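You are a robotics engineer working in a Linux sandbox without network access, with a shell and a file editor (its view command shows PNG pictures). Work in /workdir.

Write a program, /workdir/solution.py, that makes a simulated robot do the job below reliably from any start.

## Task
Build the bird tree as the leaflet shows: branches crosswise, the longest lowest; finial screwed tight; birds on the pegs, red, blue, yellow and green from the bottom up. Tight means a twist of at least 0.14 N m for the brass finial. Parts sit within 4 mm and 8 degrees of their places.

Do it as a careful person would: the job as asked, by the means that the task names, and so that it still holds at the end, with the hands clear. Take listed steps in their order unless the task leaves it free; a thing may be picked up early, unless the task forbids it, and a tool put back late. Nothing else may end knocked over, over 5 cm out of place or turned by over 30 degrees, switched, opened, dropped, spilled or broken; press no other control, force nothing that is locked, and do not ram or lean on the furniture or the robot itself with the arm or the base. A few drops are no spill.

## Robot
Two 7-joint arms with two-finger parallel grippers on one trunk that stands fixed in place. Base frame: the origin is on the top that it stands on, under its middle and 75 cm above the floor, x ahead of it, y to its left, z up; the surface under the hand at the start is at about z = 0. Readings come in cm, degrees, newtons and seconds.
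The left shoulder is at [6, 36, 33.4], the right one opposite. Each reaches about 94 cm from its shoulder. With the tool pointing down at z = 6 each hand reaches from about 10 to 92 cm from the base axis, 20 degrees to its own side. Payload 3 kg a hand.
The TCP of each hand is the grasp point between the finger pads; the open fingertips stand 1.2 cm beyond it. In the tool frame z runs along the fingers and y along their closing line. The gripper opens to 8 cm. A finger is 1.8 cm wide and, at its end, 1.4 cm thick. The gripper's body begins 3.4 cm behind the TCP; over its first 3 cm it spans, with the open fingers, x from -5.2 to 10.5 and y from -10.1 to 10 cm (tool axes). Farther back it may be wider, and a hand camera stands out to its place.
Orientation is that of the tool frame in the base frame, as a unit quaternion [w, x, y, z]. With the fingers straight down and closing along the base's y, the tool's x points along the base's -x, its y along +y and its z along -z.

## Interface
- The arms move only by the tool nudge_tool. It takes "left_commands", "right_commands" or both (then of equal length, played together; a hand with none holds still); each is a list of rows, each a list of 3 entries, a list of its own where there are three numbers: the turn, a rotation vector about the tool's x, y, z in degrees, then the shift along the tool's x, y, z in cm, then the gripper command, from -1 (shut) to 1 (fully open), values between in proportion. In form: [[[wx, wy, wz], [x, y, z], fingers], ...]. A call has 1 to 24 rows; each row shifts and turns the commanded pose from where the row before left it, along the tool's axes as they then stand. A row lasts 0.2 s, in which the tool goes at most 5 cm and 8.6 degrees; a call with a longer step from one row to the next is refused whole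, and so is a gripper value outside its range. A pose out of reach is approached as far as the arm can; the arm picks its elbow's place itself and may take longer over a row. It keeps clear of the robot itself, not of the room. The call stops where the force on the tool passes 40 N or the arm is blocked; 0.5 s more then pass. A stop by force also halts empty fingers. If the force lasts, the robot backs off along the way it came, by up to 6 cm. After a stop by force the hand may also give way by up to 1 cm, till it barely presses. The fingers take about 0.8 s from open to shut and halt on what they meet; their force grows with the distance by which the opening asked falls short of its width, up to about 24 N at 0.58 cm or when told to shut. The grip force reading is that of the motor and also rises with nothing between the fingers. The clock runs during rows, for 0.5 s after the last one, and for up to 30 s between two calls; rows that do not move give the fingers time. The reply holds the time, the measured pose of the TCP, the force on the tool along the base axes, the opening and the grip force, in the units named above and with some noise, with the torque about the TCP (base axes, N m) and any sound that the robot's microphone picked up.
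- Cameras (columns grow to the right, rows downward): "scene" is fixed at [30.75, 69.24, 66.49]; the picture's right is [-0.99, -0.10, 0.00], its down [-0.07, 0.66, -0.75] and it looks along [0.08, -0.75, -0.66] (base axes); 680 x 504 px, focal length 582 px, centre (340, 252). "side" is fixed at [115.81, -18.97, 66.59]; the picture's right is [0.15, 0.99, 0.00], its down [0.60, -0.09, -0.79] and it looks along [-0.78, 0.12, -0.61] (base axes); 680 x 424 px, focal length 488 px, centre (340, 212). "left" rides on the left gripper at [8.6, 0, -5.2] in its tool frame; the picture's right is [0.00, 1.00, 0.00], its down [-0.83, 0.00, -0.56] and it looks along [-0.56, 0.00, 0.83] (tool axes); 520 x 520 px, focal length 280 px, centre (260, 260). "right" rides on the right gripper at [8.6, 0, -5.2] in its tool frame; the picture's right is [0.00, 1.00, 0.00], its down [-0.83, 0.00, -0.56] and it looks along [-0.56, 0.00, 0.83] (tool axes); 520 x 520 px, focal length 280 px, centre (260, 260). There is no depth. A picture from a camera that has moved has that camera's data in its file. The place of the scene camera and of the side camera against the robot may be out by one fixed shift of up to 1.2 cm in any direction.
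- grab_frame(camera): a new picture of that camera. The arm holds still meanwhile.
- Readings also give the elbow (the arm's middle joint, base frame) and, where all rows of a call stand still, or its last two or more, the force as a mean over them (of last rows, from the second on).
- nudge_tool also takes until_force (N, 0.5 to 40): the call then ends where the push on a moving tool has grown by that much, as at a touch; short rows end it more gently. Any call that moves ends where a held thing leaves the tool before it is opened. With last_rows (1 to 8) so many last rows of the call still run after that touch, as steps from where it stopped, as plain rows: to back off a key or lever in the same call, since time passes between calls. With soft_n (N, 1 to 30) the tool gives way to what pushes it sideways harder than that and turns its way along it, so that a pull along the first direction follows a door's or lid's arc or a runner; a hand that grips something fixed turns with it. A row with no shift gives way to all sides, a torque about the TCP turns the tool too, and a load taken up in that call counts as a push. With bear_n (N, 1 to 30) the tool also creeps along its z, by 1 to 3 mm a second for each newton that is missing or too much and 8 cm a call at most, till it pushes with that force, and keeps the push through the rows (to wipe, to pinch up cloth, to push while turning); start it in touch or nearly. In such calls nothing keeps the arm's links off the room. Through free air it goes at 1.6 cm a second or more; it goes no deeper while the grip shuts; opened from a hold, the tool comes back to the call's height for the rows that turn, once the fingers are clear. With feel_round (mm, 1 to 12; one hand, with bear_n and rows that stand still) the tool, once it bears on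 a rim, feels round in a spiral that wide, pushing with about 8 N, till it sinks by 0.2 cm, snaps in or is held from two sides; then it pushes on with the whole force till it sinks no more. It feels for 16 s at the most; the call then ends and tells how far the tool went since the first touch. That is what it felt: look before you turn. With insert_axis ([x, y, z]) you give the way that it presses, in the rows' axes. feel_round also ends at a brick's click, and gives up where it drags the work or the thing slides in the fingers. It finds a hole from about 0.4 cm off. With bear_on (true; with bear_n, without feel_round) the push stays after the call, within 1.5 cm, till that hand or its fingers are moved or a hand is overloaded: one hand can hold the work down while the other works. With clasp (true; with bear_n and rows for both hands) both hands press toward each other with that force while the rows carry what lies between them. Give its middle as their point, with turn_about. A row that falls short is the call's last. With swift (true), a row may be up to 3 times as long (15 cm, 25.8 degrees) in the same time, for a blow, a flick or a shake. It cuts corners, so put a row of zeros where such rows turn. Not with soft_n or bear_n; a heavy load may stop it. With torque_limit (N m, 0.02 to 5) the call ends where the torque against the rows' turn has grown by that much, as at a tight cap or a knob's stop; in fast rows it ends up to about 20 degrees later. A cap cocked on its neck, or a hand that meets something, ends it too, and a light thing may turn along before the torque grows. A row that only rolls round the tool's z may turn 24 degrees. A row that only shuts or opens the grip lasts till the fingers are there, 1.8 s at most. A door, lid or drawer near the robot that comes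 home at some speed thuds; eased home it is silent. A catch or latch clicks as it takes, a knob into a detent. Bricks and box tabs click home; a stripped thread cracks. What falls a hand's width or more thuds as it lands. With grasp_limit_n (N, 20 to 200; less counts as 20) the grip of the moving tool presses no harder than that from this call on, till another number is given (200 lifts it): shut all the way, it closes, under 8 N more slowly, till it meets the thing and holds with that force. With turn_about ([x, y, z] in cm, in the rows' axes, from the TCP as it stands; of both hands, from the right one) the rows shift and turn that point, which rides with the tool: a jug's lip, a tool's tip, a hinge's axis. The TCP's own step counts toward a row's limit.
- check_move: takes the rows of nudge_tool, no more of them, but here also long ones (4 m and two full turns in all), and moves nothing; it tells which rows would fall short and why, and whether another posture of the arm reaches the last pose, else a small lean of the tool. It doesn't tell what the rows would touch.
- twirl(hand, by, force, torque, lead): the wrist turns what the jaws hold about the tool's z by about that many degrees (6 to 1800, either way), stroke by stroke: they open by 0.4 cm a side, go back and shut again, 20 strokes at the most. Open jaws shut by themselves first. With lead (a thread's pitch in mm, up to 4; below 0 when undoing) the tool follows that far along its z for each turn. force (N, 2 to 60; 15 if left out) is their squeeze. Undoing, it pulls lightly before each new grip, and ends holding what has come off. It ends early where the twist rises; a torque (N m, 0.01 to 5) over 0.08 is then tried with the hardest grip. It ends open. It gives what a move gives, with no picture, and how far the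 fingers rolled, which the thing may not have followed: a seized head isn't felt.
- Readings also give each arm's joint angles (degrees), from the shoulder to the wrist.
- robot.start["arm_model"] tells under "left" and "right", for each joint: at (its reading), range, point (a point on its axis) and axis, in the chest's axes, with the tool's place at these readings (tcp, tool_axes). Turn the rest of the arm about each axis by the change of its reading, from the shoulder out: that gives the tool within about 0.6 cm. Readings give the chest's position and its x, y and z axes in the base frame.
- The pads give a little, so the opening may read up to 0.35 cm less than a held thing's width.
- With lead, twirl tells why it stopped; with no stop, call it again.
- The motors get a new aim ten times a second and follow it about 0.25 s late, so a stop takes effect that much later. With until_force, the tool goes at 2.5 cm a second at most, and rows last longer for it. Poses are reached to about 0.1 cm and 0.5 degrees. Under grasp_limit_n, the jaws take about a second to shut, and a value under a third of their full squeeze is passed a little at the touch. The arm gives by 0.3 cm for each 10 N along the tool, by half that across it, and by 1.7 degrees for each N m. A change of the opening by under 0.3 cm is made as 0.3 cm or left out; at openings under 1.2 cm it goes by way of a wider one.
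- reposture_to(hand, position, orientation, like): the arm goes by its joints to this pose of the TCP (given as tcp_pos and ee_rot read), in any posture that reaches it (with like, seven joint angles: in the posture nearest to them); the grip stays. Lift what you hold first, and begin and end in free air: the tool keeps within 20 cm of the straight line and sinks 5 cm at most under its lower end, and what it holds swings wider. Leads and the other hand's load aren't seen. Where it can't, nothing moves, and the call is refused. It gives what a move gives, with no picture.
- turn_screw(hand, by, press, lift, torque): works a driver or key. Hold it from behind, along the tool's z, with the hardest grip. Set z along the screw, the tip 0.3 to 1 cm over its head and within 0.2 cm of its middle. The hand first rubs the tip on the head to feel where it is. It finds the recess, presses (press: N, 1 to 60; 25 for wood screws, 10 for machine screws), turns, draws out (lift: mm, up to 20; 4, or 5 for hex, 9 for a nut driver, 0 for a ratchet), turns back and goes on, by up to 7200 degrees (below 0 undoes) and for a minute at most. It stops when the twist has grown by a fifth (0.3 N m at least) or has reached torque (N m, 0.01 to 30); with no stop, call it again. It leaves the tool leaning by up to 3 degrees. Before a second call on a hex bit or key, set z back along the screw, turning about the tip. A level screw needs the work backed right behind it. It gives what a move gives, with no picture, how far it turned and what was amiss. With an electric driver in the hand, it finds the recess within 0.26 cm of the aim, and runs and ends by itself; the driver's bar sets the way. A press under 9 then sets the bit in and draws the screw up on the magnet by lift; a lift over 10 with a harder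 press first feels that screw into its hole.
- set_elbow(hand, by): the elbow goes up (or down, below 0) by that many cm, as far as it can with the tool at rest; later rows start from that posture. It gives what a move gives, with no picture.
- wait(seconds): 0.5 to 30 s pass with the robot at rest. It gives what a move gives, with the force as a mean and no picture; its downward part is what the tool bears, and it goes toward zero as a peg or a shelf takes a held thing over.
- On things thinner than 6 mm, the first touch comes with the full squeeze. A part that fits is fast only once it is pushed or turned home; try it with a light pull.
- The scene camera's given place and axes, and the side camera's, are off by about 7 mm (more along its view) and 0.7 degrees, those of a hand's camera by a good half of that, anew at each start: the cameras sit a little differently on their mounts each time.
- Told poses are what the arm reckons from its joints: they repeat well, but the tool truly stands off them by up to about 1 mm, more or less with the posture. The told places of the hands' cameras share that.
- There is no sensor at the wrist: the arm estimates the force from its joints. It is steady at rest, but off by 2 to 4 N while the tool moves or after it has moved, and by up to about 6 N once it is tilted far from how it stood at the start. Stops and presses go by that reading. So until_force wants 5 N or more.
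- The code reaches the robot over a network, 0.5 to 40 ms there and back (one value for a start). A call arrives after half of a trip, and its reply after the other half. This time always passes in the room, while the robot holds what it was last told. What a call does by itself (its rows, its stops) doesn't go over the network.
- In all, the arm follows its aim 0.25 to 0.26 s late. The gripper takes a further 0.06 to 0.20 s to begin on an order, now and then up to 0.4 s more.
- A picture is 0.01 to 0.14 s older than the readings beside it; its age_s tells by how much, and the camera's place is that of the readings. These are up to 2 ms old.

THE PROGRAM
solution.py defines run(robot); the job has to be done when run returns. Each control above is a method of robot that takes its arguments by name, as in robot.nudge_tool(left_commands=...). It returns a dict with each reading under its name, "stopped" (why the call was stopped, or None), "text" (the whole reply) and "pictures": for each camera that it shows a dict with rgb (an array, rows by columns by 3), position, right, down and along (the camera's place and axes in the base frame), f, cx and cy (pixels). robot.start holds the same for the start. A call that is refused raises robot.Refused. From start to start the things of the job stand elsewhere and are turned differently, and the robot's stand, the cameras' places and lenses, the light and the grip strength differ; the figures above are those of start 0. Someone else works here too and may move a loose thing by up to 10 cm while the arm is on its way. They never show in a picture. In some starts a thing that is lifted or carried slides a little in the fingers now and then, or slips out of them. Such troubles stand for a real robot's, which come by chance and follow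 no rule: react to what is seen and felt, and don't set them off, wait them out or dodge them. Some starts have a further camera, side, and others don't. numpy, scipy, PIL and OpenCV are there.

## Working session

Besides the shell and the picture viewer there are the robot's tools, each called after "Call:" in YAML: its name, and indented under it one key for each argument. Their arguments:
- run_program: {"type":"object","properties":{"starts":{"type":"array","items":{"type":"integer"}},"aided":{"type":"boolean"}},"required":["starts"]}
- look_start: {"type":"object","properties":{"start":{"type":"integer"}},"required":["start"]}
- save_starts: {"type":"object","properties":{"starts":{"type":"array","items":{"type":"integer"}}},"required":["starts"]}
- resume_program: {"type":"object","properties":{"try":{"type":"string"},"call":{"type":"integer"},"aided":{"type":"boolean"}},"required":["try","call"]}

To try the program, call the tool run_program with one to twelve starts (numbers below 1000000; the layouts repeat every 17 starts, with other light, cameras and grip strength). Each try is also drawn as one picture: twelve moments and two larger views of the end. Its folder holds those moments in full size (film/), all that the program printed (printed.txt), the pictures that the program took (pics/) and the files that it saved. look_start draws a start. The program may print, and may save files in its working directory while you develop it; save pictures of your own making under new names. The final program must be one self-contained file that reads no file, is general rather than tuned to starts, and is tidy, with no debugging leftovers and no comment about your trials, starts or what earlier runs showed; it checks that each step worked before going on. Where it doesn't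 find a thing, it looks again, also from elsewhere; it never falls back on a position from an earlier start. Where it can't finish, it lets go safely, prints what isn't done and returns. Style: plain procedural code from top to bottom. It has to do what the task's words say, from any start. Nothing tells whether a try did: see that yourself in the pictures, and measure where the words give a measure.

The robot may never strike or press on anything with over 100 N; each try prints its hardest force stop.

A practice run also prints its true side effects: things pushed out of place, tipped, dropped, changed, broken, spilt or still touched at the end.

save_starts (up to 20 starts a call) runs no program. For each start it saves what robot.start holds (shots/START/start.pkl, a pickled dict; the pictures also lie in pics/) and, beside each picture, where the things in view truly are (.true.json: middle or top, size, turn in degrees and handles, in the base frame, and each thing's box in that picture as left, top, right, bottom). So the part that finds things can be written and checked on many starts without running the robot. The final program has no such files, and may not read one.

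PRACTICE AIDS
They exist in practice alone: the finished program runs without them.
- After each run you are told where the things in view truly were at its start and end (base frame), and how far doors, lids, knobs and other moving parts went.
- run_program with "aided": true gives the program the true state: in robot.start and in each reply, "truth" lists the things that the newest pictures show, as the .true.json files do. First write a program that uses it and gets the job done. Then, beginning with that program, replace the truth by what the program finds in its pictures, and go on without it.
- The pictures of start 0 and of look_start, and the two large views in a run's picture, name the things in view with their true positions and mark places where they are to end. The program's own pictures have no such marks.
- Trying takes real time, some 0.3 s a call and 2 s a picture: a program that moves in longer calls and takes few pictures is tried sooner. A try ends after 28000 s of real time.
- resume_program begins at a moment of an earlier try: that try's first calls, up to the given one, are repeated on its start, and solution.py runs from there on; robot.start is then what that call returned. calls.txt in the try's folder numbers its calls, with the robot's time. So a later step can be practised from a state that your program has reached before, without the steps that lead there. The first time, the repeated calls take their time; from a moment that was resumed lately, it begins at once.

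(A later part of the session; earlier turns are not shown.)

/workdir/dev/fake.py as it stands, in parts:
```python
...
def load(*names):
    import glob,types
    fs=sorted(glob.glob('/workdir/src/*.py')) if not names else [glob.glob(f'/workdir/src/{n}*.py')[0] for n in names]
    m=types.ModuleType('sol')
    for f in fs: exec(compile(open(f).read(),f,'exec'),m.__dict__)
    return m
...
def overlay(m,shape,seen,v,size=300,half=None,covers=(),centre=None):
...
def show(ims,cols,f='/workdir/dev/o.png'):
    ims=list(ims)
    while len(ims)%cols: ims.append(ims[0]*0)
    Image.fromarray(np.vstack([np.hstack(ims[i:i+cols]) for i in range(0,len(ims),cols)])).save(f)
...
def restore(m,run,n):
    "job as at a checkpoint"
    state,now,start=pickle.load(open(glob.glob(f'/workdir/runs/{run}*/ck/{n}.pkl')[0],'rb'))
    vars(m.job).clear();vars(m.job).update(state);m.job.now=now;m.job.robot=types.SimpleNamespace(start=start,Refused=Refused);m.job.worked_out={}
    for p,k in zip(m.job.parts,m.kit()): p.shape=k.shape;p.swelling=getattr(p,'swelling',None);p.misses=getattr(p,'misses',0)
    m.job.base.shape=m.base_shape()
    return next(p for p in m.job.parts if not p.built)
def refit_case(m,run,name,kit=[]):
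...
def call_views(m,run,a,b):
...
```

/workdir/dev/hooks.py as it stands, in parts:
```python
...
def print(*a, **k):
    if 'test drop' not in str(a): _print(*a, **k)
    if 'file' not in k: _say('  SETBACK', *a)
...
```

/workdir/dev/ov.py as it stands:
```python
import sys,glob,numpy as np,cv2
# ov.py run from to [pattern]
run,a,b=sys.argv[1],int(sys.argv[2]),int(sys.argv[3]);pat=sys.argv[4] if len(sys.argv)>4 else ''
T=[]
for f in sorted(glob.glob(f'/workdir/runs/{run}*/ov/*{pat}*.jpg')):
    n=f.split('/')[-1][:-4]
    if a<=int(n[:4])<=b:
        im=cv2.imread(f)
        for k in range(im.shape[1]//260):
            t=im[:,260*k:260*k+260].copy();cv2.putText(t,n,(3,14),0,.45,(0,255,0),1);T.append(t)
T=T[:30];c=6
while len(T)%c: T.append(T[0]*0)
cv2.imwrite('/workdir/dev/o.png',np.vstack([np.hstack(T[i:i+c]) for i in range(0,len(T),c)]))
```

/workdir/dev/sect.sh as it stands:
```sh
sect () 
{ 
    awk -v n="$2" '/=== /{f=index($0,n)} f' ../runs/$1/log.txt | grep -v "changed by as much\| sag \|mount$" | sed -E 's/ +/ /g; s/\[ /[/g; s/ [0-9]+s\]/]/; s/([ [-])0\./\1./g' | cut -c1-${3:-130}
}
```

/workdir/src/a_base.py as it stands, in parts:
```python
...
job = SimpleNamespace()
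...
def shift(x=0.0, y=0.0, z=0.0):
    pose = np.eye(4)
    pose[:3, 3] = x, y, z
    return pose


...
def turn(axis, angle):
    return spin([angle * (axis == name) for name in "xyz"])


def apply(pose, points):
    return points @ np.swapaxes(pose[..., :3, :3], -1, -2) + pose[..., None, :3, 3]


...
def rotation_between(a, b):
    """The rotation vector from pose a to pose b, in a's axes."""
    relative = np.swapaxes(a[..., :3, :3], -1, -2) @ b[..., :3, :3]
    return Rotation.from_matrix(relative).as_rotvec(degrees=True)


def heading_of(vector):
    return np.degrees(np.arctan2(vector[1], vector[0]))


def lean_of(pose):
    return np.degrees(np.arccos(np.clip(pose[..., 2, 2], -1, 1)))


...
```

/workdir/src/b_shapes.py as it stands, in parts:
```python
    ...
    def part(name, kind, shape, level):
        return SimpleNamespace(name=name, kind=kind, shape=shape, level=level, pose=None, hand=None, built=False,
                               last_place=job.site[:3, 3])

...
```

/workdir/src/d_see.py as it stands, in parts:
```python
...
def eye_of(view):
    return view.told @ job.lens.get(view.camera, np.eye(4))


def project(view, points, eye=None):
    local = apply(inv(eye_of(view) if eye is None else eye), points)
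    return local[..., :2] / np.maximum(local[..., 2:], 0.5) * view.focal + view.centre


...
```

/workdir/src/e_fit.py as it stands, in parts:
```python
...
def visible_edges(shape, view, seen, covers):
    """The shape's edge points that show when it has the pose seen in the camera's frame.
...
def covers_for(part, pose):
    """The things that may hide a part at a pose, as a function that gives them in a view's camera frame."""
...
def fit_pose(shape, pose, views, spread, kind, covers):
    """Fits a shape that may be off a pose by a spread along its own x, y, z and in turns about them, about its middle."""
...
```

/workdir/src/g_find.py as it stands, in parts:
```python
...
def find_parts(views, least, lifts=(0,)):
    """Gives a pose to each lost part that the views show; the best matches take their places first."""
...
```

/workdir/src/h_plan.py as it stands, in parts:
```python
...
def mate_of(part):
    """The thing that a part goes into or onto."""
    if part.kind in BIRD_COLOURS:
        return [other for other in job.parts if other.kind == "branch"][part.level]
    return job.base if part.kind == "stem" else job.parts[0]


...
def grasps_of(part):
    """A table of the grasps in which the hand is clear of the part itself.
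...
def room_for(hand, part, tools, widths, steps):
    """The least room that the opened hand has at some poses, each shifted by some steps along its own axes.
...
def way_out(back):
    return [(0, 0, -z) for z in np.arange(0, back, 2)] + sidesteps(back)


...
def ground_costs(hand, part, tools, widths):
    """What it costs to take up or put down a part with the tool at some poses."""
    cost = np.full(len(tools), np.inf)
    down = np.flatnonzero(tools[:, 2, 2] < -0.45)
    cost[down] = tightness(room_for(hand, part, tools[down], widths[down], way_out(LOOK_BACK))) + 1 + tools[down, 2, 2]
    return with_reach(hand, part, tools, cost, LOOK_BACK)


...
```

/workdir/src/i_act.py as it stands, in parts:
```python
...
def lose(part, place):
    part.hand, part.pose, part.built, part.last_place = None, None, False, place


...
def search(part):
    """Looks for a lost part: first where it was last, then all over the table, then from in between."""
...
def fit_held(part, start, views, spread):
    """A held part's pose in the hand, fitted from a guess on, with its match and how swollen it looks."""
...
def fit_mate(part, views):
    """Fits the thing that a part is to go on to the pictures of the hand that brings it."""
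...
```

View /workdir/dev/o.png

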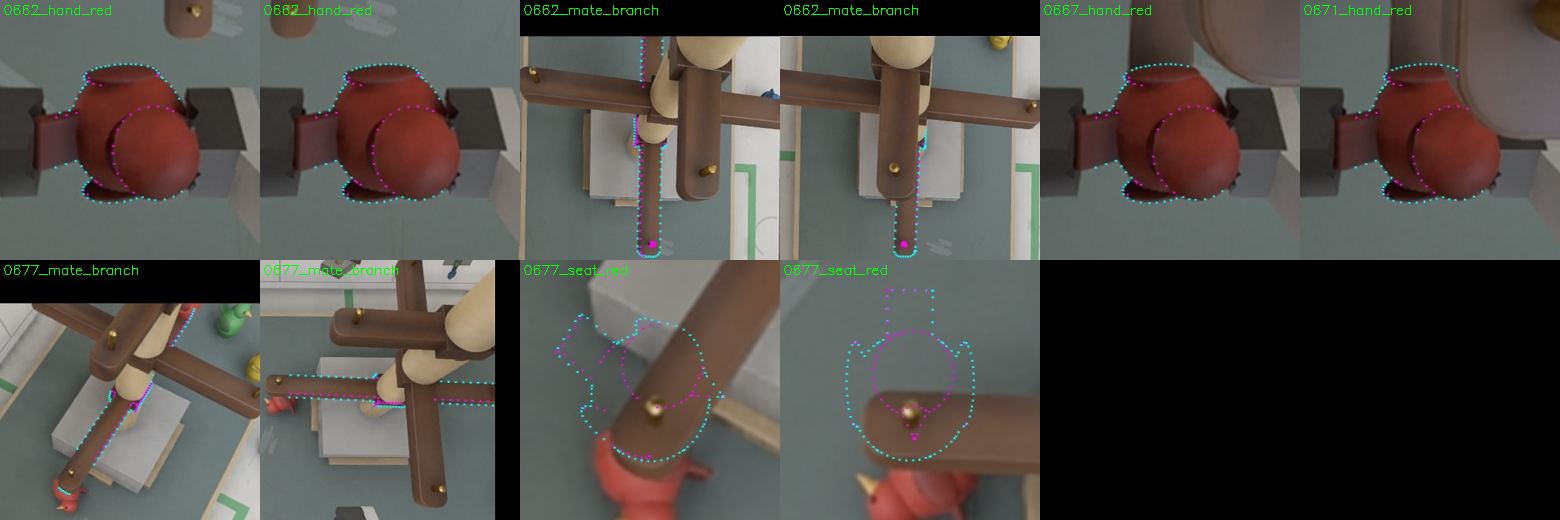

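```bash
cd /workdir/dev; cat > d12.py <<'E'
from fake import *
np.set_printoptions(precision=2,suppress=True,linewidth=170)
m=load();ims=[]
for a in sys.argv[1:]:
    run,n=a.split(':')
    p,V,D=refit_case(m,run,n+'_sag');v=V[0];b=m.mate_of(p);seat=D['seat']
    cov=m.covers_for(b,b.pose)
    pose,q=m.fit_pose(b.shape,b.pose,[v],(0.05,0.05,0.03,0.3,3,0.7),'branch',cov)
    pt,nm,w,o=m.visible_edges(b.shape,v,np.linalg.inv(m.eye_of(v))@pose,cov(v))
    T=D['truth'];T=T.get('things',[]) if isinstance(T,dict) else T
    print(a,'q',round(q,2),'amount',w.sum().round(),m.rotation_between(b.pose,pose),(seat-pose@np.linalg.inv(b.pose)@seat)[2,3],[(t['name'][:14],t['centre'],t['tilt'],t['yaw']) for t in T if np.linalg.norm(np.array(t['centre'])-b.pose[:3,3])<1.5 or 'stem' in t['name']])
    im=(255*(np.clip(v.rgb,0,255)/255)**.7).astype(np.uint8).copy()
    for P,c in ((b.pose,(0,255,255)),(pose,(255,0,255))):
        pt=m.visible_edges(b.shape,v,np.linalg.inv(m.eye_of(v))@P,cov(v))[0]
        for x in m.project(v,m.apply(P,pt)): cv2.circle(im,tuple(int(k) for k in np.rint(x*8)),8,c,-1,cv2.LINE_AA,3)
    ims.append(im)
show(ims,min(3,len(ims)))
E
OMP_NUM_THREADS=1 python d12.py 019_start39:0667 019_start39:0671; grep -l "sag 0.5[0-9]" ../runs/01[569]*/log.txt; grep -B2 -A4 "sag 0.5[0-9]" ../runs/01[569]*/log.txt | grep "sag\|seated" | cut -c1-150
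```

```text
019_start39:0667 q 0.66 amount 339.0 [-0.3  -3.05  0.24] 0.5553744537144265 [('square tree st', [52.6, -16.8, 11.8], 1, 0.0), ('longest branch', [52.5, -16.9, 8.2], 2, 89.0)]
019_start39:0671 q 0.6 amount 403.0 [-0.22 -0.06 -0.25] 0.015749613747621183 [('square tree st', [52.5, -17.1, 11.8], 0, -1.0), ('longest branch', [52.5, -17.0, 8.1], 1, 89.0)]
../runs/015_start17/log.txt
../runs/016_start25/log.txt
../runs/019_start39/log.txt
../runs/015_start17/log.txt:[982 1421s]   sag 0.50
../runs/015_start17/log.txt:[986 1426s]   sag 0.52
../runs/015_start17/log.txt-[990 1431s]   sag 0.43
../runs/016_start25/log.txt:[448 797s]   sag 0.57
../runs/016_start25/log.txt:[452 802s]   sag 0.59
../runs/016_start25/log.txt-[456 807s]   sag -0.28
../runs/019_start39/log.txt:[667 1140s]   sag 0.55
../runs/019_start39/log.txt-[671 1145s]   sag -0.04
```

View /workdir/dev/o.png

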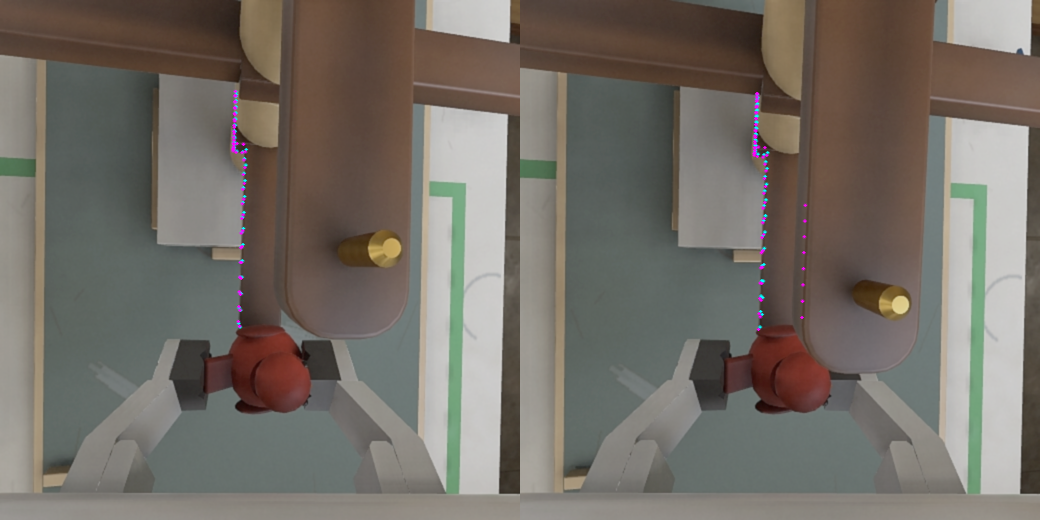

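```bash
cd /workdir/dev; cat > d13.py <<'E'
from fake import *
import os
np.set_printoptions(precision=2,suppress=True,linewidth=170)
m=load()
def tr(D,b):
    T=D['truth'];T=T.get('things',[]) if isinstance(T,dict) else T
    t=[t for t in T if np.linalg.norm(np.array(t['centre'])-b.pose[:3,3]-(0,0,.9))<1.2 and 'branch' in t['name']]
    return t[0]['tilt'] if t else None
rows=[]
for f in sorted(glob.glob('../runs/01[59]*/fits/*_sag.pkl')):
    run=f.split('/')[2];n=os.path.basename(f)[:4]
    p,V,D=refit_case(m,run,n+'_sag');v=V[0];b=m.mate_of(p);seat=D['seat']
    prev=[g for g in sorted(glob.glob(f'../runs/{run}/fits/*_mate.pkl')) if os.path.basename(g)[:4]<n][-1]
    t0=tr(pickle.load(open(prev,'rb')),b)
    pose,q=m.fit_pose(b.shape,b.pose,[v],(0.05,0.05,0.03,0.3,3,0.7),'branch',m.covers_for(b,b.pose))
    look=seat[:3,3]-m.eye_of(v)[:3,3];look/=np.linalg.norm(look)
    rows.append((p.level,p.name[:3],t0,tr(D,b),round((seat-pose@np.linalg.inv(b.pose)@seat)[2,3],2),round(q,2),round(abs(look@b.pose[:3,1]),2),run[-2:]))
for key in sorted({r[:2] for r in rows}):
    print(key,' | '.join(f'{r[2]}>{r[3]} {r[4]:.2f} s{r[6]:.1f}'.replace('0.','.') for r in rows if r[:2]==key))
E
OMP_NUM_THREADS=1 python d13.py
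```

```text
(0, 'fir') 0>0 .08 s.3 | 0>2 .32 s.3 | 0>0 .07 s.3 | 0>0 .20 s.3 | 0>0 .23 s.3 | 0>0 -.09 s.1 | 0>0 .39 s.2 | 0>0 .12 s.3 | 0>0 .04 s.3 | 0>0 .18 s.4
(0, 'sec') 2>0 .48 s.3 | 2>0 .42 s.3 | 2>0 .43 s.3 | 2>2 .16 s.4 | 1>1 -.03 s.3 | 2>2 .35 s.1 | 1>1 .34 s.3 | 2>2 .26 s.3 | 2>2 -.06 s.0 | 4>2 .56 s.1 | 4>1 .02 s.1 | 1>1 .40 s.1
(1, 'fir') 0>1 -.14 s.1 | 0>1 .00 s.0 | 0>1 .00 s.3 | 0>0 .10 s.3 | 0>1 .21 s.3 | 0>0 .12 s.2 | 0>1 .20 s.2 | 0>1 .07 s.3
(1, 'sec') 5>2 -.05 s.1 | 4>2 .00 s.1 | 1>2 .31 s.3 | 1>1 -.10 s.2 | 3>3 -.09 s.1 | 4>3 .20 s.0 | 2>1 .10 s.3
(2, 'fir') None>None .11 s.2 | None>None .42 s.1 | None>None .07 s.2 | None>None .01 s.1 | None>None .10 s.3 | None>None .24 s.0
(2, 'sec') None>None .04 s.1 | None>None .03 s.1 | None>None .49 s.2 | None>None .12 s.1 | None>None .11 s.1 | None>None .55 s.2
(3, 'fir') 0>1 .12 s.0 | 0>2 .21 s.0 | 0>0 -.00 s.5 | 0>2 .13 s.1 | 0>0 -.01 s.1 | 0>4 .41 s.2
(3, 'sec') 6>3 .30 s.1 | 5>2 .29 s.0 | 5>4 -.02 s.2 | 6>5 .02 s.1 | 6>4 .12 s.1 | 5>5 .15 s.1
```

```bash
cd /workdir/dev; cat > d14.py <<'E'
from fake import *
np.set_printoptions(precision=2,suppress=True,linewidth=170)
m=load();ims=[]
for a in sys.argv[1:]:
    run,n=a.split(':')
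    p,V,D=refit_case(m,run,n+'_mate');b=m.mate_of(p);q=m.fit_mate(p,V)
    peg=min((b.pose@g for g in b.shape.pegs),key=lambda g:np.linalg.norm(g[:3,3]-V[0].tool[:3,3]))
    for v in V:
        seen=np.linalg.inv(m.eye_of(v))@b.pose
        ims.append(overlay(m,b.shape,seen,v,400,2.0,m.covers_for(b,b.pose)(v),(np.linalg.inv(b.pose)@peg)[:3,3]))
    for v in V:
        ims.append(overlay(m,p.shape,np.linalg.inv(m.eye_of(v))@v.tool@p.in_hand,v,400,2.6))
    print(a,q,m.rotation_between(b.seat,b.pose),(np.linalg.inv(b.seat)@b.pose)[:3,3],[(np.linalg.inv(peg)@m.eye_of(v))[:3,3] for v in V])
show(ims,4)
E
OMP_NUM_THREADS=1 python d14.py 019_start39:0662
```

```text
019_start39:0662 0.7666896325099793 [-0.2   4.23 -1.18] [ 0.12 -0.03 -0.02] [array([ 0.35,  4.9 , 16.76]), array([ 0.51, -1.28, 17.57])]
```

View /workdir/dev/o.png

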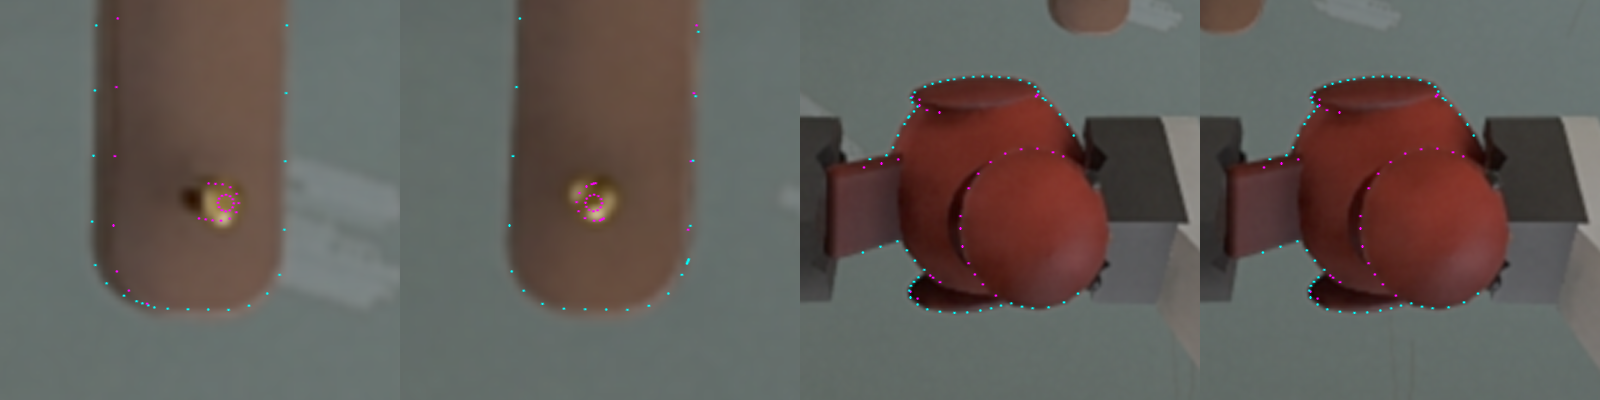

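```bash
cd /workdir/dev; cat > d15.py <<'E'
import glob,re,collections,sys
C=collections.defaultdict(list)
for f in sorted(sum((glob.glob(f'../runs/{a}*/log.txt') for a in sys.argv[1:]),[])):
    name=None;on=False;cur=[]
    for l in open(f):
        if '===' in l: name=l.split('=== ')[1].split(' [')[0].split(' lost')[0]
        if l.rstrip().endswith(' mount'): on=True;cur=[]
        if on and ' feel ' in l: cur.append(float(re.search(r'short (\S+)',l)[1]))
        if on and re.search('seated|SETBACK|put_down|screw_tight',l):
            on=False
            k='bird' if 'bird' in name else 'branch' if 'branch' in name else name.split()[0]
            if cur: C[k].append((len(cur),f.split('/')[2][-2:],name,cur))
for k,v in C.items():
    print(k,sorted(collections.Counter(x[0] for x in v).items()))
    base={'bird':1,'finial':1}.get(k,2)
    for x in v:
        if x[0]>base: print('   ',x[1],x[2],x[0],x[3][:8])
E
python d15.py 015 016 019; . ./sect.sh; sect 019_start44 "=== stem" 150 | grep -v "feel.*short [1-9]" | head -50
```

```text
stem [(2, 16), (3, 2), (4, 3), (5, 1), (6, 2), (8, 1), (13, 1), (14, 1), (16, 5), (30, 4)]
    17 stem 13 [1.01, 0.99, 0.97, 0.92, 0.85, 0.99, 1.0, 1.0]
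    19 stem 5 [0.95, 1.08, 0.99, 0.0, 0.27]
    20 stem 4 [0.89, 0.98, 0.0, 0.0]
    27 stem 16 [0.94, 1.06, 1.07, 0.94, 1.08, 0.96, 1.07, 1.07]
    31 stem 16 [1.06, 1.1, 1.18, 1.2, 1.2, 1.19, 1.1, 1.19]
    31 stem 16 [0.92, 1.05, 1.0, 0.94, 0.92, 1.02, 1.05, 1.03]
    31 stem 16 [0.9, 1.04, 0.96, 0.98, 1.01, 1.02, 1.01, 1.0]
    31 stem 16 [1.02, 0.99, 1.02, 0.98, 0.99, 1.03, 0.86, 0.99]
    22 stem 8 [1.05, 1.12, 1.13, 1.11, 1.26, 1.13, 0.0, 0.43]
    26 stem 6 [0.95, 0.98, 0.94, 0.97, 0.0, 0.28]
    33 stem 4 [0.93, 0.92, 0.0, 0.0]
    34 stem 6 [0.92, 0.92, 1.07, 0.92, 0.0, 0.28]
    35 stem 3 [0.95, 0.0, 0.31]
    38 stem 14 [0.91, 0.93, 0.84, 0.91, 0.76, 0.93, 0.92, 0.72]
    44 stem 30 [0.78, 0.74, 0.76, 0.75, 0.75, 0.72, 0.76, 0.73]
    44 stem 30 [0.86, 0.83, 0.82, 0.82, 0.81, 0.82, 0.81, 0.81]
    44 stem 30 [0.98, 0.99, 0.97, 0.97, 0.98, 0.98, 0.96, 0.97]
    44 stem 30 [0.98, 0.97, 0.97, 0.98, 0.97, 0.96, 0.83, 0.97]
    48 stem 4 [1.07, 1.05, 0.0, 0.27]
    51 stem 3 [0.88, 0.0, 0.21]
spacer [(2, 89), (3, 2), (6, 1), (16, 7)]
    17 spacer 3 16 [1.05, 1.04, 1.77, 1.81, 1.06, 1.04, 1.01, 1.72]
    17 spacer 3 16 [0.98, 1.78, 1.78, 1.76, 1.72, 0.96, 1.73, 1.8]
    17 spacer 3 16 [0.99, 1.74, 1.73, 1.69, 0.95, 0.97, 1.69, 1.74]
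    17 spacer 3 16 [1.04, 1.05, 1.04, 1.75, 1.81, 1.77, 1.06, 1.0]
    17 spacer 3 16 [1.82, 1.02, 1.05, 1.8, 1.84, 1.83, 1.8, 1.02]
    17 spacer 3 16 [1.09, 1.09, 1.03, 1.07, 1.8, 1.78, 1.82, 1.05]
    17 spacer 3 16 [0.98, 0.98, 0.99, 0.94, 1.01, 1.75, 1.07, 1.72]
    17 spacer 3 6 [0.96, 0.93, 0.98, 0.97, 1.69, 0.96]
    30 spacer 1 3 [0.72, 0.0, 0.0]
    37 spacer 3 3 [1.25, 0.0, 0.0]
branch [(2, 89), (3, 1)]
    36 12 cm branch 3 [0.75, 0.0, 0.0]
finial [(1, 17), (2, 4), (5, 1), (8, 1), (16, 4)]
    23 finial 2 [0.15, 0.55]
    23 finial 16 [2.28, 2.24, 2.24, 2.22, 2.25, 2.24, 2.26, 2.24]
    23 finial 16 [2.4, 2.41, 2.38, 2.4, 2.37, 2.36, 2.36, 2.37]
    23 finial 16 [2.37, 2.41, 2.39, 2.38, 2.36, 2.39, 2.38, 2.37]
    23 finial 16 [2.37, 2.38, 2.37, 2.38, 2.41, 2.4, 2.38, 2.38]
    23 finial 8 [2.38, 2.39, 2.37, 2.37, 2.38, 2.39, 2.35, 2.37]
    23 finial 5 [2.41, 2.4, 2.13, 0.0, 0.0]
    26 finial 2 [0.0, 0.58]
    32 finial 2 [0.0, 0.62]
    35 finial 2 [0.0, 0.5]
bird [(1, 135), (2, 1), (3, 2)]
    17 second red bird 3 [0.0, 0.0, 0.0]
    25 first blue bird 3 [0.0, 0.0, 0.0]
    39 second red bird 2 [0.0, 0.0]
[59] === stem [-10.73 -37.11 2.82] lean 91 real 192
[59] grasp right w1.2 g0.8 c3.9 (-10.7 -27.1 2.9 h90 t1 r-8) [1s]
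[64] refit stem q0.79/0.79 moved [-.03 .01 -.19] rot 1 err[.05 -.06 -.02] l90.4/90 h-162/-93.0
[64] grasp right w1.2 g1.1 c3.7 (-10.7 -27.1 3.0 h90 t0 r-8) [1s]
[67] feel (-10.7 -27.1 3.0 h90 t0 r-8) short .00 off [.01 .01 .01] F [-2.9, -.2, -.2] w3.02
[70] in hand q0.41 w1.13 d[-.08 -.01 -.09] r[-. 2.12 -.18] err[.01 -.17 -.07] l88.4/90 h169/-179.0
[70] seat (-.0 .4 11.9 h-90 t-88 r-0) drop .0
[75] in hand q0.41 w1.13 d[-.11 -.05 -.07] r[. -.07 .08] err[.06 .1 -.31] l0.4/2 h-90/-90.0
[75] mate q0.93 d[. .02 -.02] r[. . .04] 
[75] seat (-.1 .3 12.0 h-90 t-88 r-0) drop .0
[79] feel (-.1 .3 13.1 h-90 t-88 r-0) short .78 off [.01 .03 .78] F [-3.1, -.9, 1.9] w1.13
[82] feel (-.1 .4 13.1 h-89 t-88 r-0) short .74 off [-.01 -.02 .74] F [-3.4, -2.3, .8] w1.13
[85] feel (-.0 .3 13.1 h-91 t-88 r-0) short .76 off [.03 -.06 .76] F [-2.8, -2.3, .4] w1.13
[88] feel (-.0 .4 13.1 h-90 t-88 r-0) short .75 off [-. -.02 .75] F [-2.3, .4, 1.0] w1.13
[91] feel (-.1 .3 13.1 h-89 t-88 r-0) short .75 off [-.04 -.07 .75] F [-1.5, -.5, .7] w1.13
[94] feel (0.0 .3 13.1 h-91 t-88 r-0) short .72 off [.01 -.01 .72] F [-1.7, 1.0, 1.6] w1.13
[97] feel (-.1 .5 13.1 h-90 t-88 r-0) short .76 off [.04 .04 .76] F [-1.3, -.4, -2.2] w1.13
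[100] feel (-.1 .2 13.1 h-89 t-88 r-0) short .73 off [-.04 -.04 .73] F [-1.1, .1, 1.6] w1.13
[103] feel (0.1 .4 13.1 h-91 t-88 r-0) short .75 off [.05 .02 .75] F [-4.6, .2, 2.4] w1.13
[106] feel (-.2 .4 13.1 h-90 t-88 r-0) short .77 off [-.03 -.08 .77] F [-2.2, -1.0, .0] w1.13
[109] feel (-.0 .2 13.1 h-89 t-88 r-0) short .73 off [. -.05 .73] F [-3.7, 1.0, 1.4] w1.13
[112] feel (-.0 .5 13.1 h-91 t-88 r-0) short .75 off [.02 .01 .75] F [-2.6, .8, .0] w1.13
[115] feel (-.2 .3 13.1 h-90 t-88 r-0) short .76 off [.01 -.02 .76] F [-3.4, .4, -.2] w1.13
[118] feel (0.1 .3 13.1 h-89 t-88 r-0) short .75 off [-.01 -.01 .75] F [-3.1, -.1, 2.6] w1.13
[121] feel (-.1 .5 13.1 h-91 t-88 r-0) short .75 off [-. .01 .75] F [-2.3, -1.1, -.5] w1.13
[124] feel (-.1 .2 13.1 h-90 t-88 r-0) short .62 off [.05 -.07 .62] F [-1.2, .2, -.9] w1.13
[127] feel (0.1 .5 13.1 h-89 t-88 r-0) short .73 off [-.04 -.02 .73] F [-3.3, -.1, -1.3] w1.13
[130] feel (-.2 .4 13.1 h-91 t-88 r-0) short .76 off [-.02 . .76] F [-1.7, .2, .5] w1.13
[133] feel (0.1 .2 13.1 h-90 t-88 r-0) short .63 off [.01 -.07 .63] F [-2.8, -.8, .2] w1.13
[136] feel (-.1 .5 13.1 h-89 t-88 r-0) short .73 off [.02 -.01 .73] F [-2.5, -1.3, -1.1] w1.13
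[139] feel (-.2 .2 13.1 h-91 t-88 r-0) short .75 off [-.02 .01 .75] F [-3.3, -.7, .1] w1.13
[142] feel (0.1 .4 13.1 h-90 t-88 r-0) short .72 off [.02 -.03 .72] F [-4.6, -1.6, 1.2] w1.13
[145] feel (-.2 .5 13.1 h-89 t-88 r-0) short .75 off [-.01 -.02 .75] F [-1.5, 1.2, .7] w1.13
[148] feel (-.0 .1 13.1 h-91 t-88 r-0) short .62 off [-.01 -.06 .62] F [-4.3, .1, 1.9] w1.13
[151] feel (0.0 .5 13.1 h-90 t-88 r-0) short .71 off [.01 -.05 .71] F [-4.3, -.7, -.6] w1.13
[154] feel (-.3 .3 13.1 h-89 t-88 r-0) short .75 off [.03 -.03 .75] F [-3.0, 1.3, .7] w1.13
[157] feel (0.1 .3 13.1 h-91 t-88 r-0) short .72 off [.01 -.01 .72] F [-3.4, .2, 1.9] w1.13
[160] feel (-.1 .6 13.1 h-90 t-88 r-0) short .75 off [-.04 . .75] F [-2.2, -.4, .2] w1.13
[163] feel (-.1 .1 13.1 h-89 t-88 r-0) short .63 off [.05 -.06 .63] F [-2.3, -.9, 1.1] w1.13
[166] feel (0.2 .5 13.1 h-91 t-88 r-0) short .70 off [.02 . .7 ] F [-3.9, 1.5, 3.0] w1.13
[168] SETBACK stem: it would not go on
[168] seat (0.1 -.3 12.0 h90 t-88 r-0) drop .0
[173] in hand q0.56 w1.13 d[.1 .02 .01] r[. -1.27 .05] err[-.11 -. -.21] l1.2/2 h90/90.0
[173] mate q0.94 d[-.09 -.04 .04] r[. . -.19] 
[173] seat (-.0 -.4 11.9 h90 t-89 r-0) drop .0
[177] feel (-.0 -.4 13.0 h90 t-89 r-0) short .86 off [.06 -.02 .85] F [-.9, -.4, 1.5] w1.13
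[180] feel (-.1 -.3 13.0 h91 t-89 r-0) short .83 off [-.04 .03 .82] F [-1.7, -1.8, 3.0] w1.13
[183] feel (-.0 -.4 13.0 h89 t-89 r-0) short .82 off [-.06 .02 .81] F [-2.2, -1.8, 1.3] w1.13
[186] feel (0.0 -.3 13.0 h90 t-89 r-0) short .82 off [.04 -.06 .81] F [-.5, -3.9, 2.8] w1.13
[189] feel (-.1 -.4 13.0 h91 t-89 r-0) short .81 off [-. -.02 .8 ] F [-2.6, -1.2, 1.7] w1.13
```

```bash
cd /workdir/dev; grep -l "feel_round" ../runs/*/solution.py *.py 2>/dev/null | tr '\n' ' '; . ./sect.sh; sect 019_start44 "=== stem" 150 | grep -v " feel " | sed -n '12,50p'; python ov.py 019_start44 70 480 hand
```

```text
../runs/006_start1/solution.py ../runs/007_start1/solution.py ../runs/008_start1/solution.py ../runs/009_start1/solution.py ../runs/013_start1/solution.py xlib.py [173] in hand q0.56 w1.13 d[.1 .02 .01] r[. -1.27 .05] err[-.11 -. -.21] l1.2/2 h90/90.0
[173] mate q0.94 d[-.09 -.04 .04] r[. . -.19] 
[173] seat (-.0 -.4 11.9 h90 t-89 r-0) drop .0
[266] SETBACK stem: it would not go on
[266] seat (-.0 -.4 11.9 h90 t-89 r-0) drop .0
[266] put_down
[272] put_down done None 
[272] grasp right w1.2 g0.4 c2.8 (-8.6 13.8 2.7 h-30 t10 r-1) [1s]
[277] refit stem q0.78/0.78 moved [.19 -.14 -.72] rot 1 err[-.04 .1 .03] l90.3/90 h172/-132.0
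[277] grasp right w1.2 g1.1 c5.7 (-8.5 13.7 2.6 h-30 t0 r0) [0s]
[282] in hand q0.59 w1.1 d[-. -.04 -.02] r[-. 1.23 -.04] err[-.02 .14 .05] l89.3/90 h-45/-135.0
[282] seat (-.1 .7 11.8 h-90 t-89 r-0) drop .0
[287] in hand q0.45 w1.1 d[-.01 .01 .03] r[-. .96 -.05] err[.11 .13 -.1 ] l0.7/1 h-90/-90.0
[287] mate q0.93 d[.09 .05 -.04] r[. . .18] 
[287] seat (-.0 .8 11.8 h-90 t-88 r-0) drop .0
[380] SETBACK stem: it would not go on
[380] seat (0.0 -.8 11.8 h90 t-88 r-0) drop .0
[385] in hand q0.61 w1.1 d[.04 -.01 .02] r[. -1.97 .03] err[-.03 .03 -.05] l2.1/3 h90/90.0
[385] mate q0.95 d[-.07 -.06 .04] r[. . -.11] 
[385] seat (-.0 -.8 11.8 h90 t-90 r-0) drop .0
[478] SETBACK stem: it would not go on
[478] seat None
[478] put_down
[484] put_down done None 
[484] grasp right w1.2 g1.3 c3.6 (-5.9 12.3 2.7 h-30 t10 r0) [0s]
[489] refit stem q0.75/0.75 moved [.11 -.08 -.1 ] rot 0 err[.08 .06 .02] l90.2/90 h-155/-69.0
[489] grasp right w1.2 g1.4 c7.6 (-5.9 12.2 2.6 h-30 t0 r0) lay [0s]
[494] in hand q0.51 w1.1 d[-.02 -.05 .1 ] r[. 2.48 .14] err[.07 .1 -.06] l87.9/90 h-38/-176.0
[494] seat (-.0 -.8 14.8 h90 t-88 r0) drop .0
[499] in hand q0.48 w1.1 d[.05 -.02 -.13] r[. -2.44 .02] err[-.02 -.02 .04] l2.3/2 h90/90.0
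[499] mate q0.91 d[.01 .01 -.01] r[. . .05] 
[499] seat None
[499] SETBACK stem: it cannot go on as it is held
[499] seat None
[499] put_down
[505] put_down done None 
[505] grasp right w1.2 g1.3 c3.7 (-5.9 12.2 2.7 h-30 t10 r0) [0s]
[510] refit stem q0.72/0.72 moved [-.09 -. -.12] rot 0 err[.08 .13 . ] l90.1/90 h-168/-129.0
[510] grasp right w1.2 g1.1 c7.6 (-8.7 13.8 2.6 h-30 t0 r0) lay [0s]
```

View /workdir/dev/o.png

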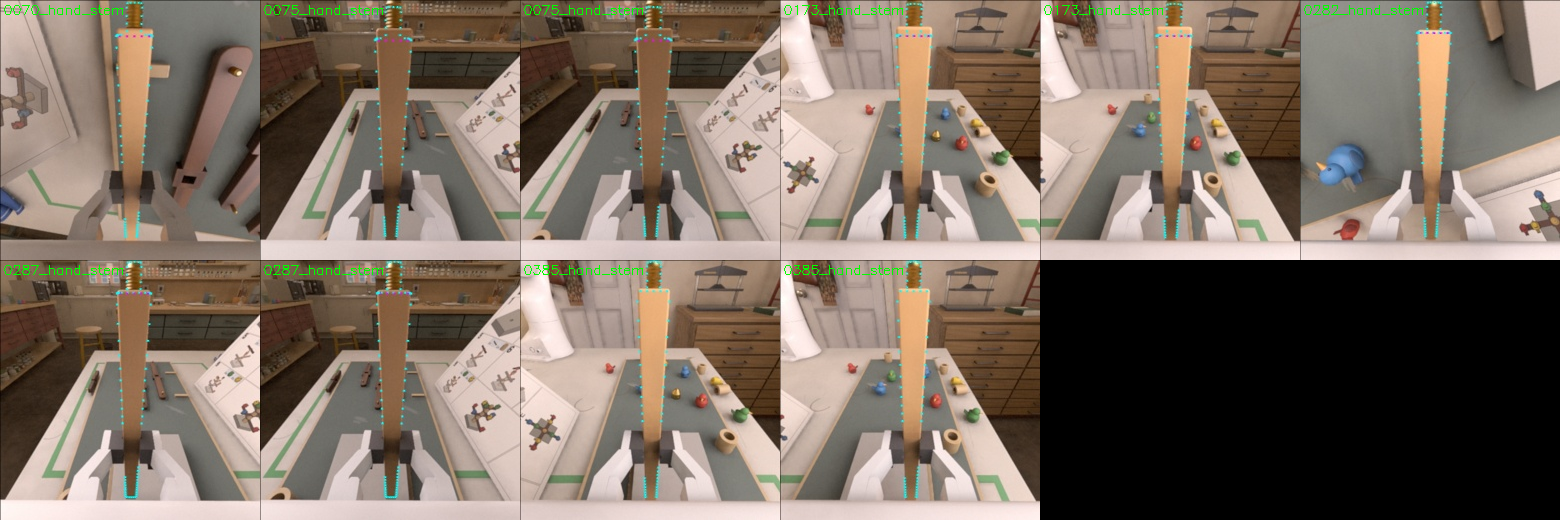

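```bash
cd /workdir/dev; cat > d16.py <<'E'
import glob,re,sys
for f in sorted(sum((glob.glob(f'../runs/{a}*/log.txt') for a in sys.argv[1:]),[])):
    on=False;out=[];n=0;last=None
    for l in open(f):
        if '=== stem' in l: on=True;continue
        if on and '===' in l: break
        if not on: continue
        if 'refit stem' in l: out.append('|')
        if ' feel ' in l and 'short 0.00' not in l: n+=1
        if 'in hand' in l:
            if n: out.append(f'miss{n}');n=0
            r=re.search(r' r\[(.*?)\]',l)[1].split();d=re.search(r' d\[(.*?)\]',l)[1].split();out.append(f"q{re.search(r'q(0\S+)',l)[1][1:]} r{float(r[1]):+.1f} z{float(d[2]):+.2f};")
        if 'would not' in l: out.append(f'FAIL{n}');n=0
    print(f.split('/')[2][-2:],' '.join(out)[:210])
E
python d16.py 016 019
```

```text
22 | q.61 r+0.0 z-0.09; q.75 r+0.3 z-0.05; miss6 q.64 r-0.2 z+0.00;
25 | q.65 r-0.0 z-0.36; q.78 r-0.1 z+0.08; q.76 r+0.1 z+0.01;
26 | q.56 r+1.5 z-0.06; q.57 r-1.8 z-0.10; miss4 q.52 r+0.3 z-0.00;
28 | q.68 r+1.8 z-0.41; q.67 r-0.8 z+0.20; q.72 r-0.0 z-0.00;
29 | q.54 r+0.2 z-0.12; q.66 r+0.1 z-0.01; q.63 r-0.4 z-0.02;
30 | q.74 r+0.8 z-0.15; q.84 r-0.4 z-0.04; q.81 r+0.1 z-0.01;
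32 | q.79 r+0.3 z-0.14; q.92 r+0.2 z-0.01; q.88 r-0.0 z-0.00;
33 | q.69 r+1.5 z-0.01; q.91 r-0.8 z-0.15; miss2 q.91 r+0.2 z-0.01;
34 | q.73 r+0.1 z-0.03; q.80 r+0.1 z+0.03; miss4 q.81 r-0.0 z-0.00;
35 | q.57 r+0.4 z-0.08; q.67 r+0.1 z-0.01; miss1 q.67 r+0.4 z-0.00;
36 | q.73 r+0.1 z-0.15; | q.58 r+0.4 z-0.07; q.73 r+0.3 z-0.01; q.73 r+0.2 z+0.00;
37 | q.78 r+0.5 z-0.16; | | | q.74 r-0.2 z-0.25; q.82 r+0.4 z-0.03; q.79 r+0.4 z+0.02;
38 | q.67 r+0.1 z-0.16; | q.47 r-0.5 z-0.38; q.55 r+0.9 z+0.14; miss12 q.55 r-0.9 z-0.05;
39 | q.68 r+1.1 z-0.12; | q.68 r+0.6 z-0.11; q.69 r-0.1 z-0.05; q.76 r+0.1 z-0.01;
40 | q.59 r+1.0 z-0.09;
41 | q.48 r-0.0 z-0.11; | q.65 r+0.3 z-0.04; q.80 r-0.1 z+0.01; q.79 r-0.3 z-0.02;
44 | q.41 r+2.1 z-0.09; q.41 r-0.1 z-0.07; FAIL30 q.56 r-1.3 z+0.01; FAIL30 | q.59 r+1.2 z-0.02; q.45 r+1.0 z+0.03; FAIL30 q.61 r-2.0 z+0.02; FAIL30 | q.51 r+2.5 z+0.10; q.48 r-2.4 z-0.13; | | q.94 r+0.4 z-0.05; q
47 | q.68 r-0.1 z-0.02; | q.66 r+0.4 z-0.07; q.89 r-0.2 z-0.01; q.88 r+0.0 z-0.01;
48 | q.76 r-0.1 z-0.25; q.73 r+1.1 z+0.08; miss2 q.74 r+0.1 z-0.01;
51 | q.80 r-0.0 z-0.02; | q.65 r-0.5 z+0.06; q.90 r+0.3 z-0.03; miss1 q.86 r+0.1 z+0.00;
```

```bash
cd /workdir/dev; cat > d17.py <<'E'
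from fake import *
import os,re
np.set_printoptions(precision=2,suppress=True,linewidth=170,floatmode='fixed')
m=load();inv=np.linalg.inv
def fit(part,views,narrow):
    pose,q,sw=m.fit_held(part,part.in_hand,views,(*narrow,1.0 if part.swelling is None else .3))
    if part.swelling is None: part.swelling=sw
    part.in_hand=pose@m.turn("z",(m.heading_of(pose[1])+45)%90-45);return q
VAR={'now':(0.07,0.05,0.07,1.2,1.5,2),'tight':(0.07,0.05,0.07,1.2,0.15,2),'tight2':(0.07,0.05,0.02,1.2,0.05,2),'tight3':(0.15,0.05,0.07,1.2,0.05,2)}
E={k:[] for k in ['prior','used',*VAR]}
for d in sorted(glob.glob('../runs/01[569]*')):
    run=d.split('/')[-1];L=open(d+'/log.txt').read().split('=== ')
    if len(L)<3 or 'seated True' not in L[1]: continue
    txt=L[1];txt=txt[txt.rindex('refit stem'):] if 'refit stem' in txt else ''
    ns=[int(x) for x in re.findall(r'\[(\d+) \d+s\]\s+in hand',txt)]
    if len(ns)<3: continue
    try: p,V,D=refit_case(m,run,'%04d_hand'%ns[-1])
    except Exception as e: continue
    T=V[0].tool;sock=m.job.base.pose@m.shift(z=4)
    def err(H):
        P=T@H;k=(sock[2,3]-P[2,3])/P[2,2];x=P[:3,3]+k*P[:3,2]-sock[:3,3];return (T[:3,:3].T@x)[1:]
    E['used'].append(err(p.in_hand))
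    p,V,D=refit_case(m,run,'%04d_hand'%ns[0]);H0=p.in_hand;E['prior'].append(err(H0))
    for k,nar in VAR.items():
        H,sw=H0,None
        for n in (ns[0],ns[-2]):
            p,V,D=refit_case(m,run,'%04d_hand'%n);p.in_hand,p.swelling=H,sw;fit(p,V,nar);H,sw=p.in_hand,p.swelling
        E[k].append(err(H))
    print(run[-2:],*[f'{k}{v[-1]}'.replace('0.','.') for k,v in E.items()],flush=True)
for k,v in E.items(): print(k,np.mean(v,0),np.std(v,0))
E
OMP_NUM_THREADS=1 python d17.py
```

```text
17 prior[-.03  .07] used[-.02  .22] now[-.03  .18] tight[-.04  .02] tight2[-.03  .05] tight3[-.04 -.00]
19 prior[ .06 -.06] used[ .04 -.05] now[ .07 -.04] tight[ .09 -.19] tight2[ .08 -.14] tight3[ .09 -.21]
20 prior[-.06  .02] used[-.02 -.09] now[-.01 -.03] tight[-.00 -.22] tight2[-.02  .01] tight3[ .00 -.27]
21 prior[.00 .21] used[ .02 -.03] now[.03 .04] tight[.02 .03] tight2[.01 .09] tight3[ .03 -.02]
23 prior[-.11  .14] used[-.03  .00] now[-.03  .00] tight[-.03 -.00] tight2[-.04  .03] tight3[-.03 -.01]
24 prior[-.00  .08] used[-.01 -.02] now[ .02 -.01] tight[ .04 -.01] tight2[.04 .02] tight3[ .00 -.02]
27 prior[-.05 -.06] used[-.01 -.01] now[-.01 -.01] tight[-.01 -.01] tight2[-.00 -.02] tight3[-.00 -.00]
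31 prior[-.04  .06] used[-.04  .00] now[-.04  .00] tight[-.04 -.01] tight2[-.04  .00] tight3[-.03 -.05]
22 prior[.03 .06] used[-.01 -.01] now[.02 .00] tight[ .02 -.01] tight2[ .05 -.01] tight3[ .05 -.04]
25 prior[.04 .31] used[-.01  .02] now[.02 .07] tight[.01 .07] tight2[-.00  .24] tight3[-.02  .05]
26 prior[.02 .16] used[ .08 -.04] now[.10 .03] tight[.08 .01] tight2[.08 .11] tight3[ .08 -.09]
28 prior[-.09  .06] used[-.02 -.00] now[-.03  .11] tight[-.02 -.11] tight2[-.03 -.04] tight3[-.04 -.17]
29 prior[.10 .03] used[ .02 -.06] now[ .02 -.06] tight[ .02 -.06] tight2[ .05 -.05] tight3[ .00 -.11]
30 prior[-.03  .08] used[ .03 -.05] now[ .03 -.06] tight[ .04 -.10] tight2[ .03 -.02] tight3[ .04 -.14]
32 prior[-.05  .12] used[-.00  .03] now[-.00  .03] tight[-.00  .02] tight2[-.00  .04] tight3[-.00 -.04]
33 prior[-.01  .09] used[-.01  .03] now[-.01  .03] tight[-.01 -.07] tight2[-.02  .01] tight3[-.01 -.13]
34 prior[-.04 -.00] used[-.01  .03] now[-.01  .03] tight[-.00 -.00] tight2[-.00 -.01] tight3[-.00 -.02]
35 prior[ .02 -.04] used[ .04 -.05] now[ .04 -.05] tight[ .04 -.06] tight2[ .02 -.04] tight3[ .03 -.05]
36 prior[-.02 -.06] used[ .01 -.04] now[ .04 -.04] tight[ .04 -.05] tight2[ .03 -.05] tight3[ .03 -.06]
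37 prior[-.02  .24] used[ .01 -.01] now[.01 .05] tight[.01 .04] tight2[.01 .13] tight3[.01 .03]
38 prior[.02 .32] used[.08 .15] now[.06 .08] tight[.07 .07] tight2[.06 .24] tight3[.07 .07]
39 prior[.03 .06] used[ .00 -.01] now[.02 .01] tight[ .03 -.12] tight2[.02 .00] tight3[ .01 -.13]
41 prior[-.01  .03] used[.03 .03] now[.03 .03] tight[.03 .02] tight2[.03 .02] tight3[ .03 -.01]
44 prior[ .02 -.01] used[.00 .00] now[.00 .00] tight[ .00 -.02] tight2[ .00 -.04] tight3[ .00 -.09]
47 prior[-.02  .05] used[ .04 -.01] now[ .04 -.01] tight[ .04 -.03] tight2[ .04 -.01] tight3[ .04 -.05]
48 prior[-.01  .10] used[.02 .08] now[.02 .11] tight[ .00 -.07] tight2[-.01  .05] tight3[-.01 -.14]
51 prior[.01 .00] used[.01 .01] now[.01 .01] tight[.01 .01] tight2[.01 .02] tight3[.01 .03]
prior [-0.01  0.08] [0.04 0.10]
used [0.01 0.00] [0.03 0.06]
now [0.01 0.02] [0.03 0.05]
tight [ 0.02 -0.03] [0.03 0.07]
tight2 [0.01 0.02] [0.03 0.08]
tight3 [ 0.01 -0.06] [0.03 0.08]
```

```bash
cd /workdir/dev; cp -r ../src src_bak2; cat ed.py; cat > d18.py <<'E'
from fake import *
import time,re
np.set_printoptions(precision=2,suppress=True,linewidth=170)
m=load();J=m.job;inv=np.linalg.inv
def case(run,ck,a,b):
    p=restore(m,run,ck);m.lose(p,np.array([50.,0,0]));J.now['left_width']=J.now['right_width']=8;J.failed=[]
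    for h in m.HANDS: J.now[h+'_joint angles']=J.rest[h]
    m.find_parts(call_views(m,run,a,b),.55,(0,1.2));return p
if __name__=='__main__':
  for c in (('019_start40',69,71,79),('019_start36',500,660,674),('019_start39',656,936,949)):
    p=case(*c);G=m.grasps_of(p);T=p.pose@G.taken
    print(c,p.name,(inv(J.site)@p.pose)[:3,3],m.lean_of(p.pose),len(G))
    def count():
        out=[]
        for h in m.HANDS:
            d=np.flatnonzero(T[:,2,2]<-.45);r=m.room_for(h,p,T[d],G.width[d],m.way_out(7));r0=m.room_for(h,p,T[d],G.width[d],[(0,0,0)])
            out+=[(int((r0>0).sum()),int((r>0).sum()),int(np.isfinite(m.ground_costs(h,p,T,G.width)).sum()))]
        return out
    print('  now',count());p.hand='x';print('  slack',count());p.hand=None
    for o in J.parts:
        if o is not p and o.pose is not None and not o.built and np.linalg.norm(o.pose[:3,3]-p.pose[:3,3])<9:
            P,o.pose=o.pose,None;print('  without',o.name,count());o.pose=P
E
OMP_NUM_THREADS=1 python d18.py
```

```text
def ed(name,*pairs):
    import glob
    p=glob.glob(f'/workdir/src/{name}*.py')[0] if len(name)==1 else name;s=open(p).read()
    for a,b in zip(pairs[::2],pairs[1::2]):
        assert s.count(a)==1,(s.count(a),a)
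        s=s.replace(a,b)
    open(p,'w').write(s)
('019_start40', 69, 71, 79) stem [-16.34 -37.12   0.59] 89.96076090442662 1140
  now [(2, 2, 0), (1, 1, 0)]
  slack [(5, 5, 0), (3, 3, 2)]
('019_start36', 500, 660, 674) finial [14.65 11.66  1.34] 95.20652967391322 6912
  now [(0, 0, 0), (0, 0, 0)]
  slack [(0, 0, 0), (0, 0, 0)]
  without second yellow bird [(34, 34, 18), (34, 34, 28)]
  without first green bird [(0, 0, 0), (0, 0, 0)]
('019_start39', 656, 936, 949) second red bird [-2.23 -8.63  3.2 ] 106.65388587816007 8416
  now [(0, 0, 0), (0, 0, 0)]
  slack [(2, 2, 0), (2, 2, 2)]
```

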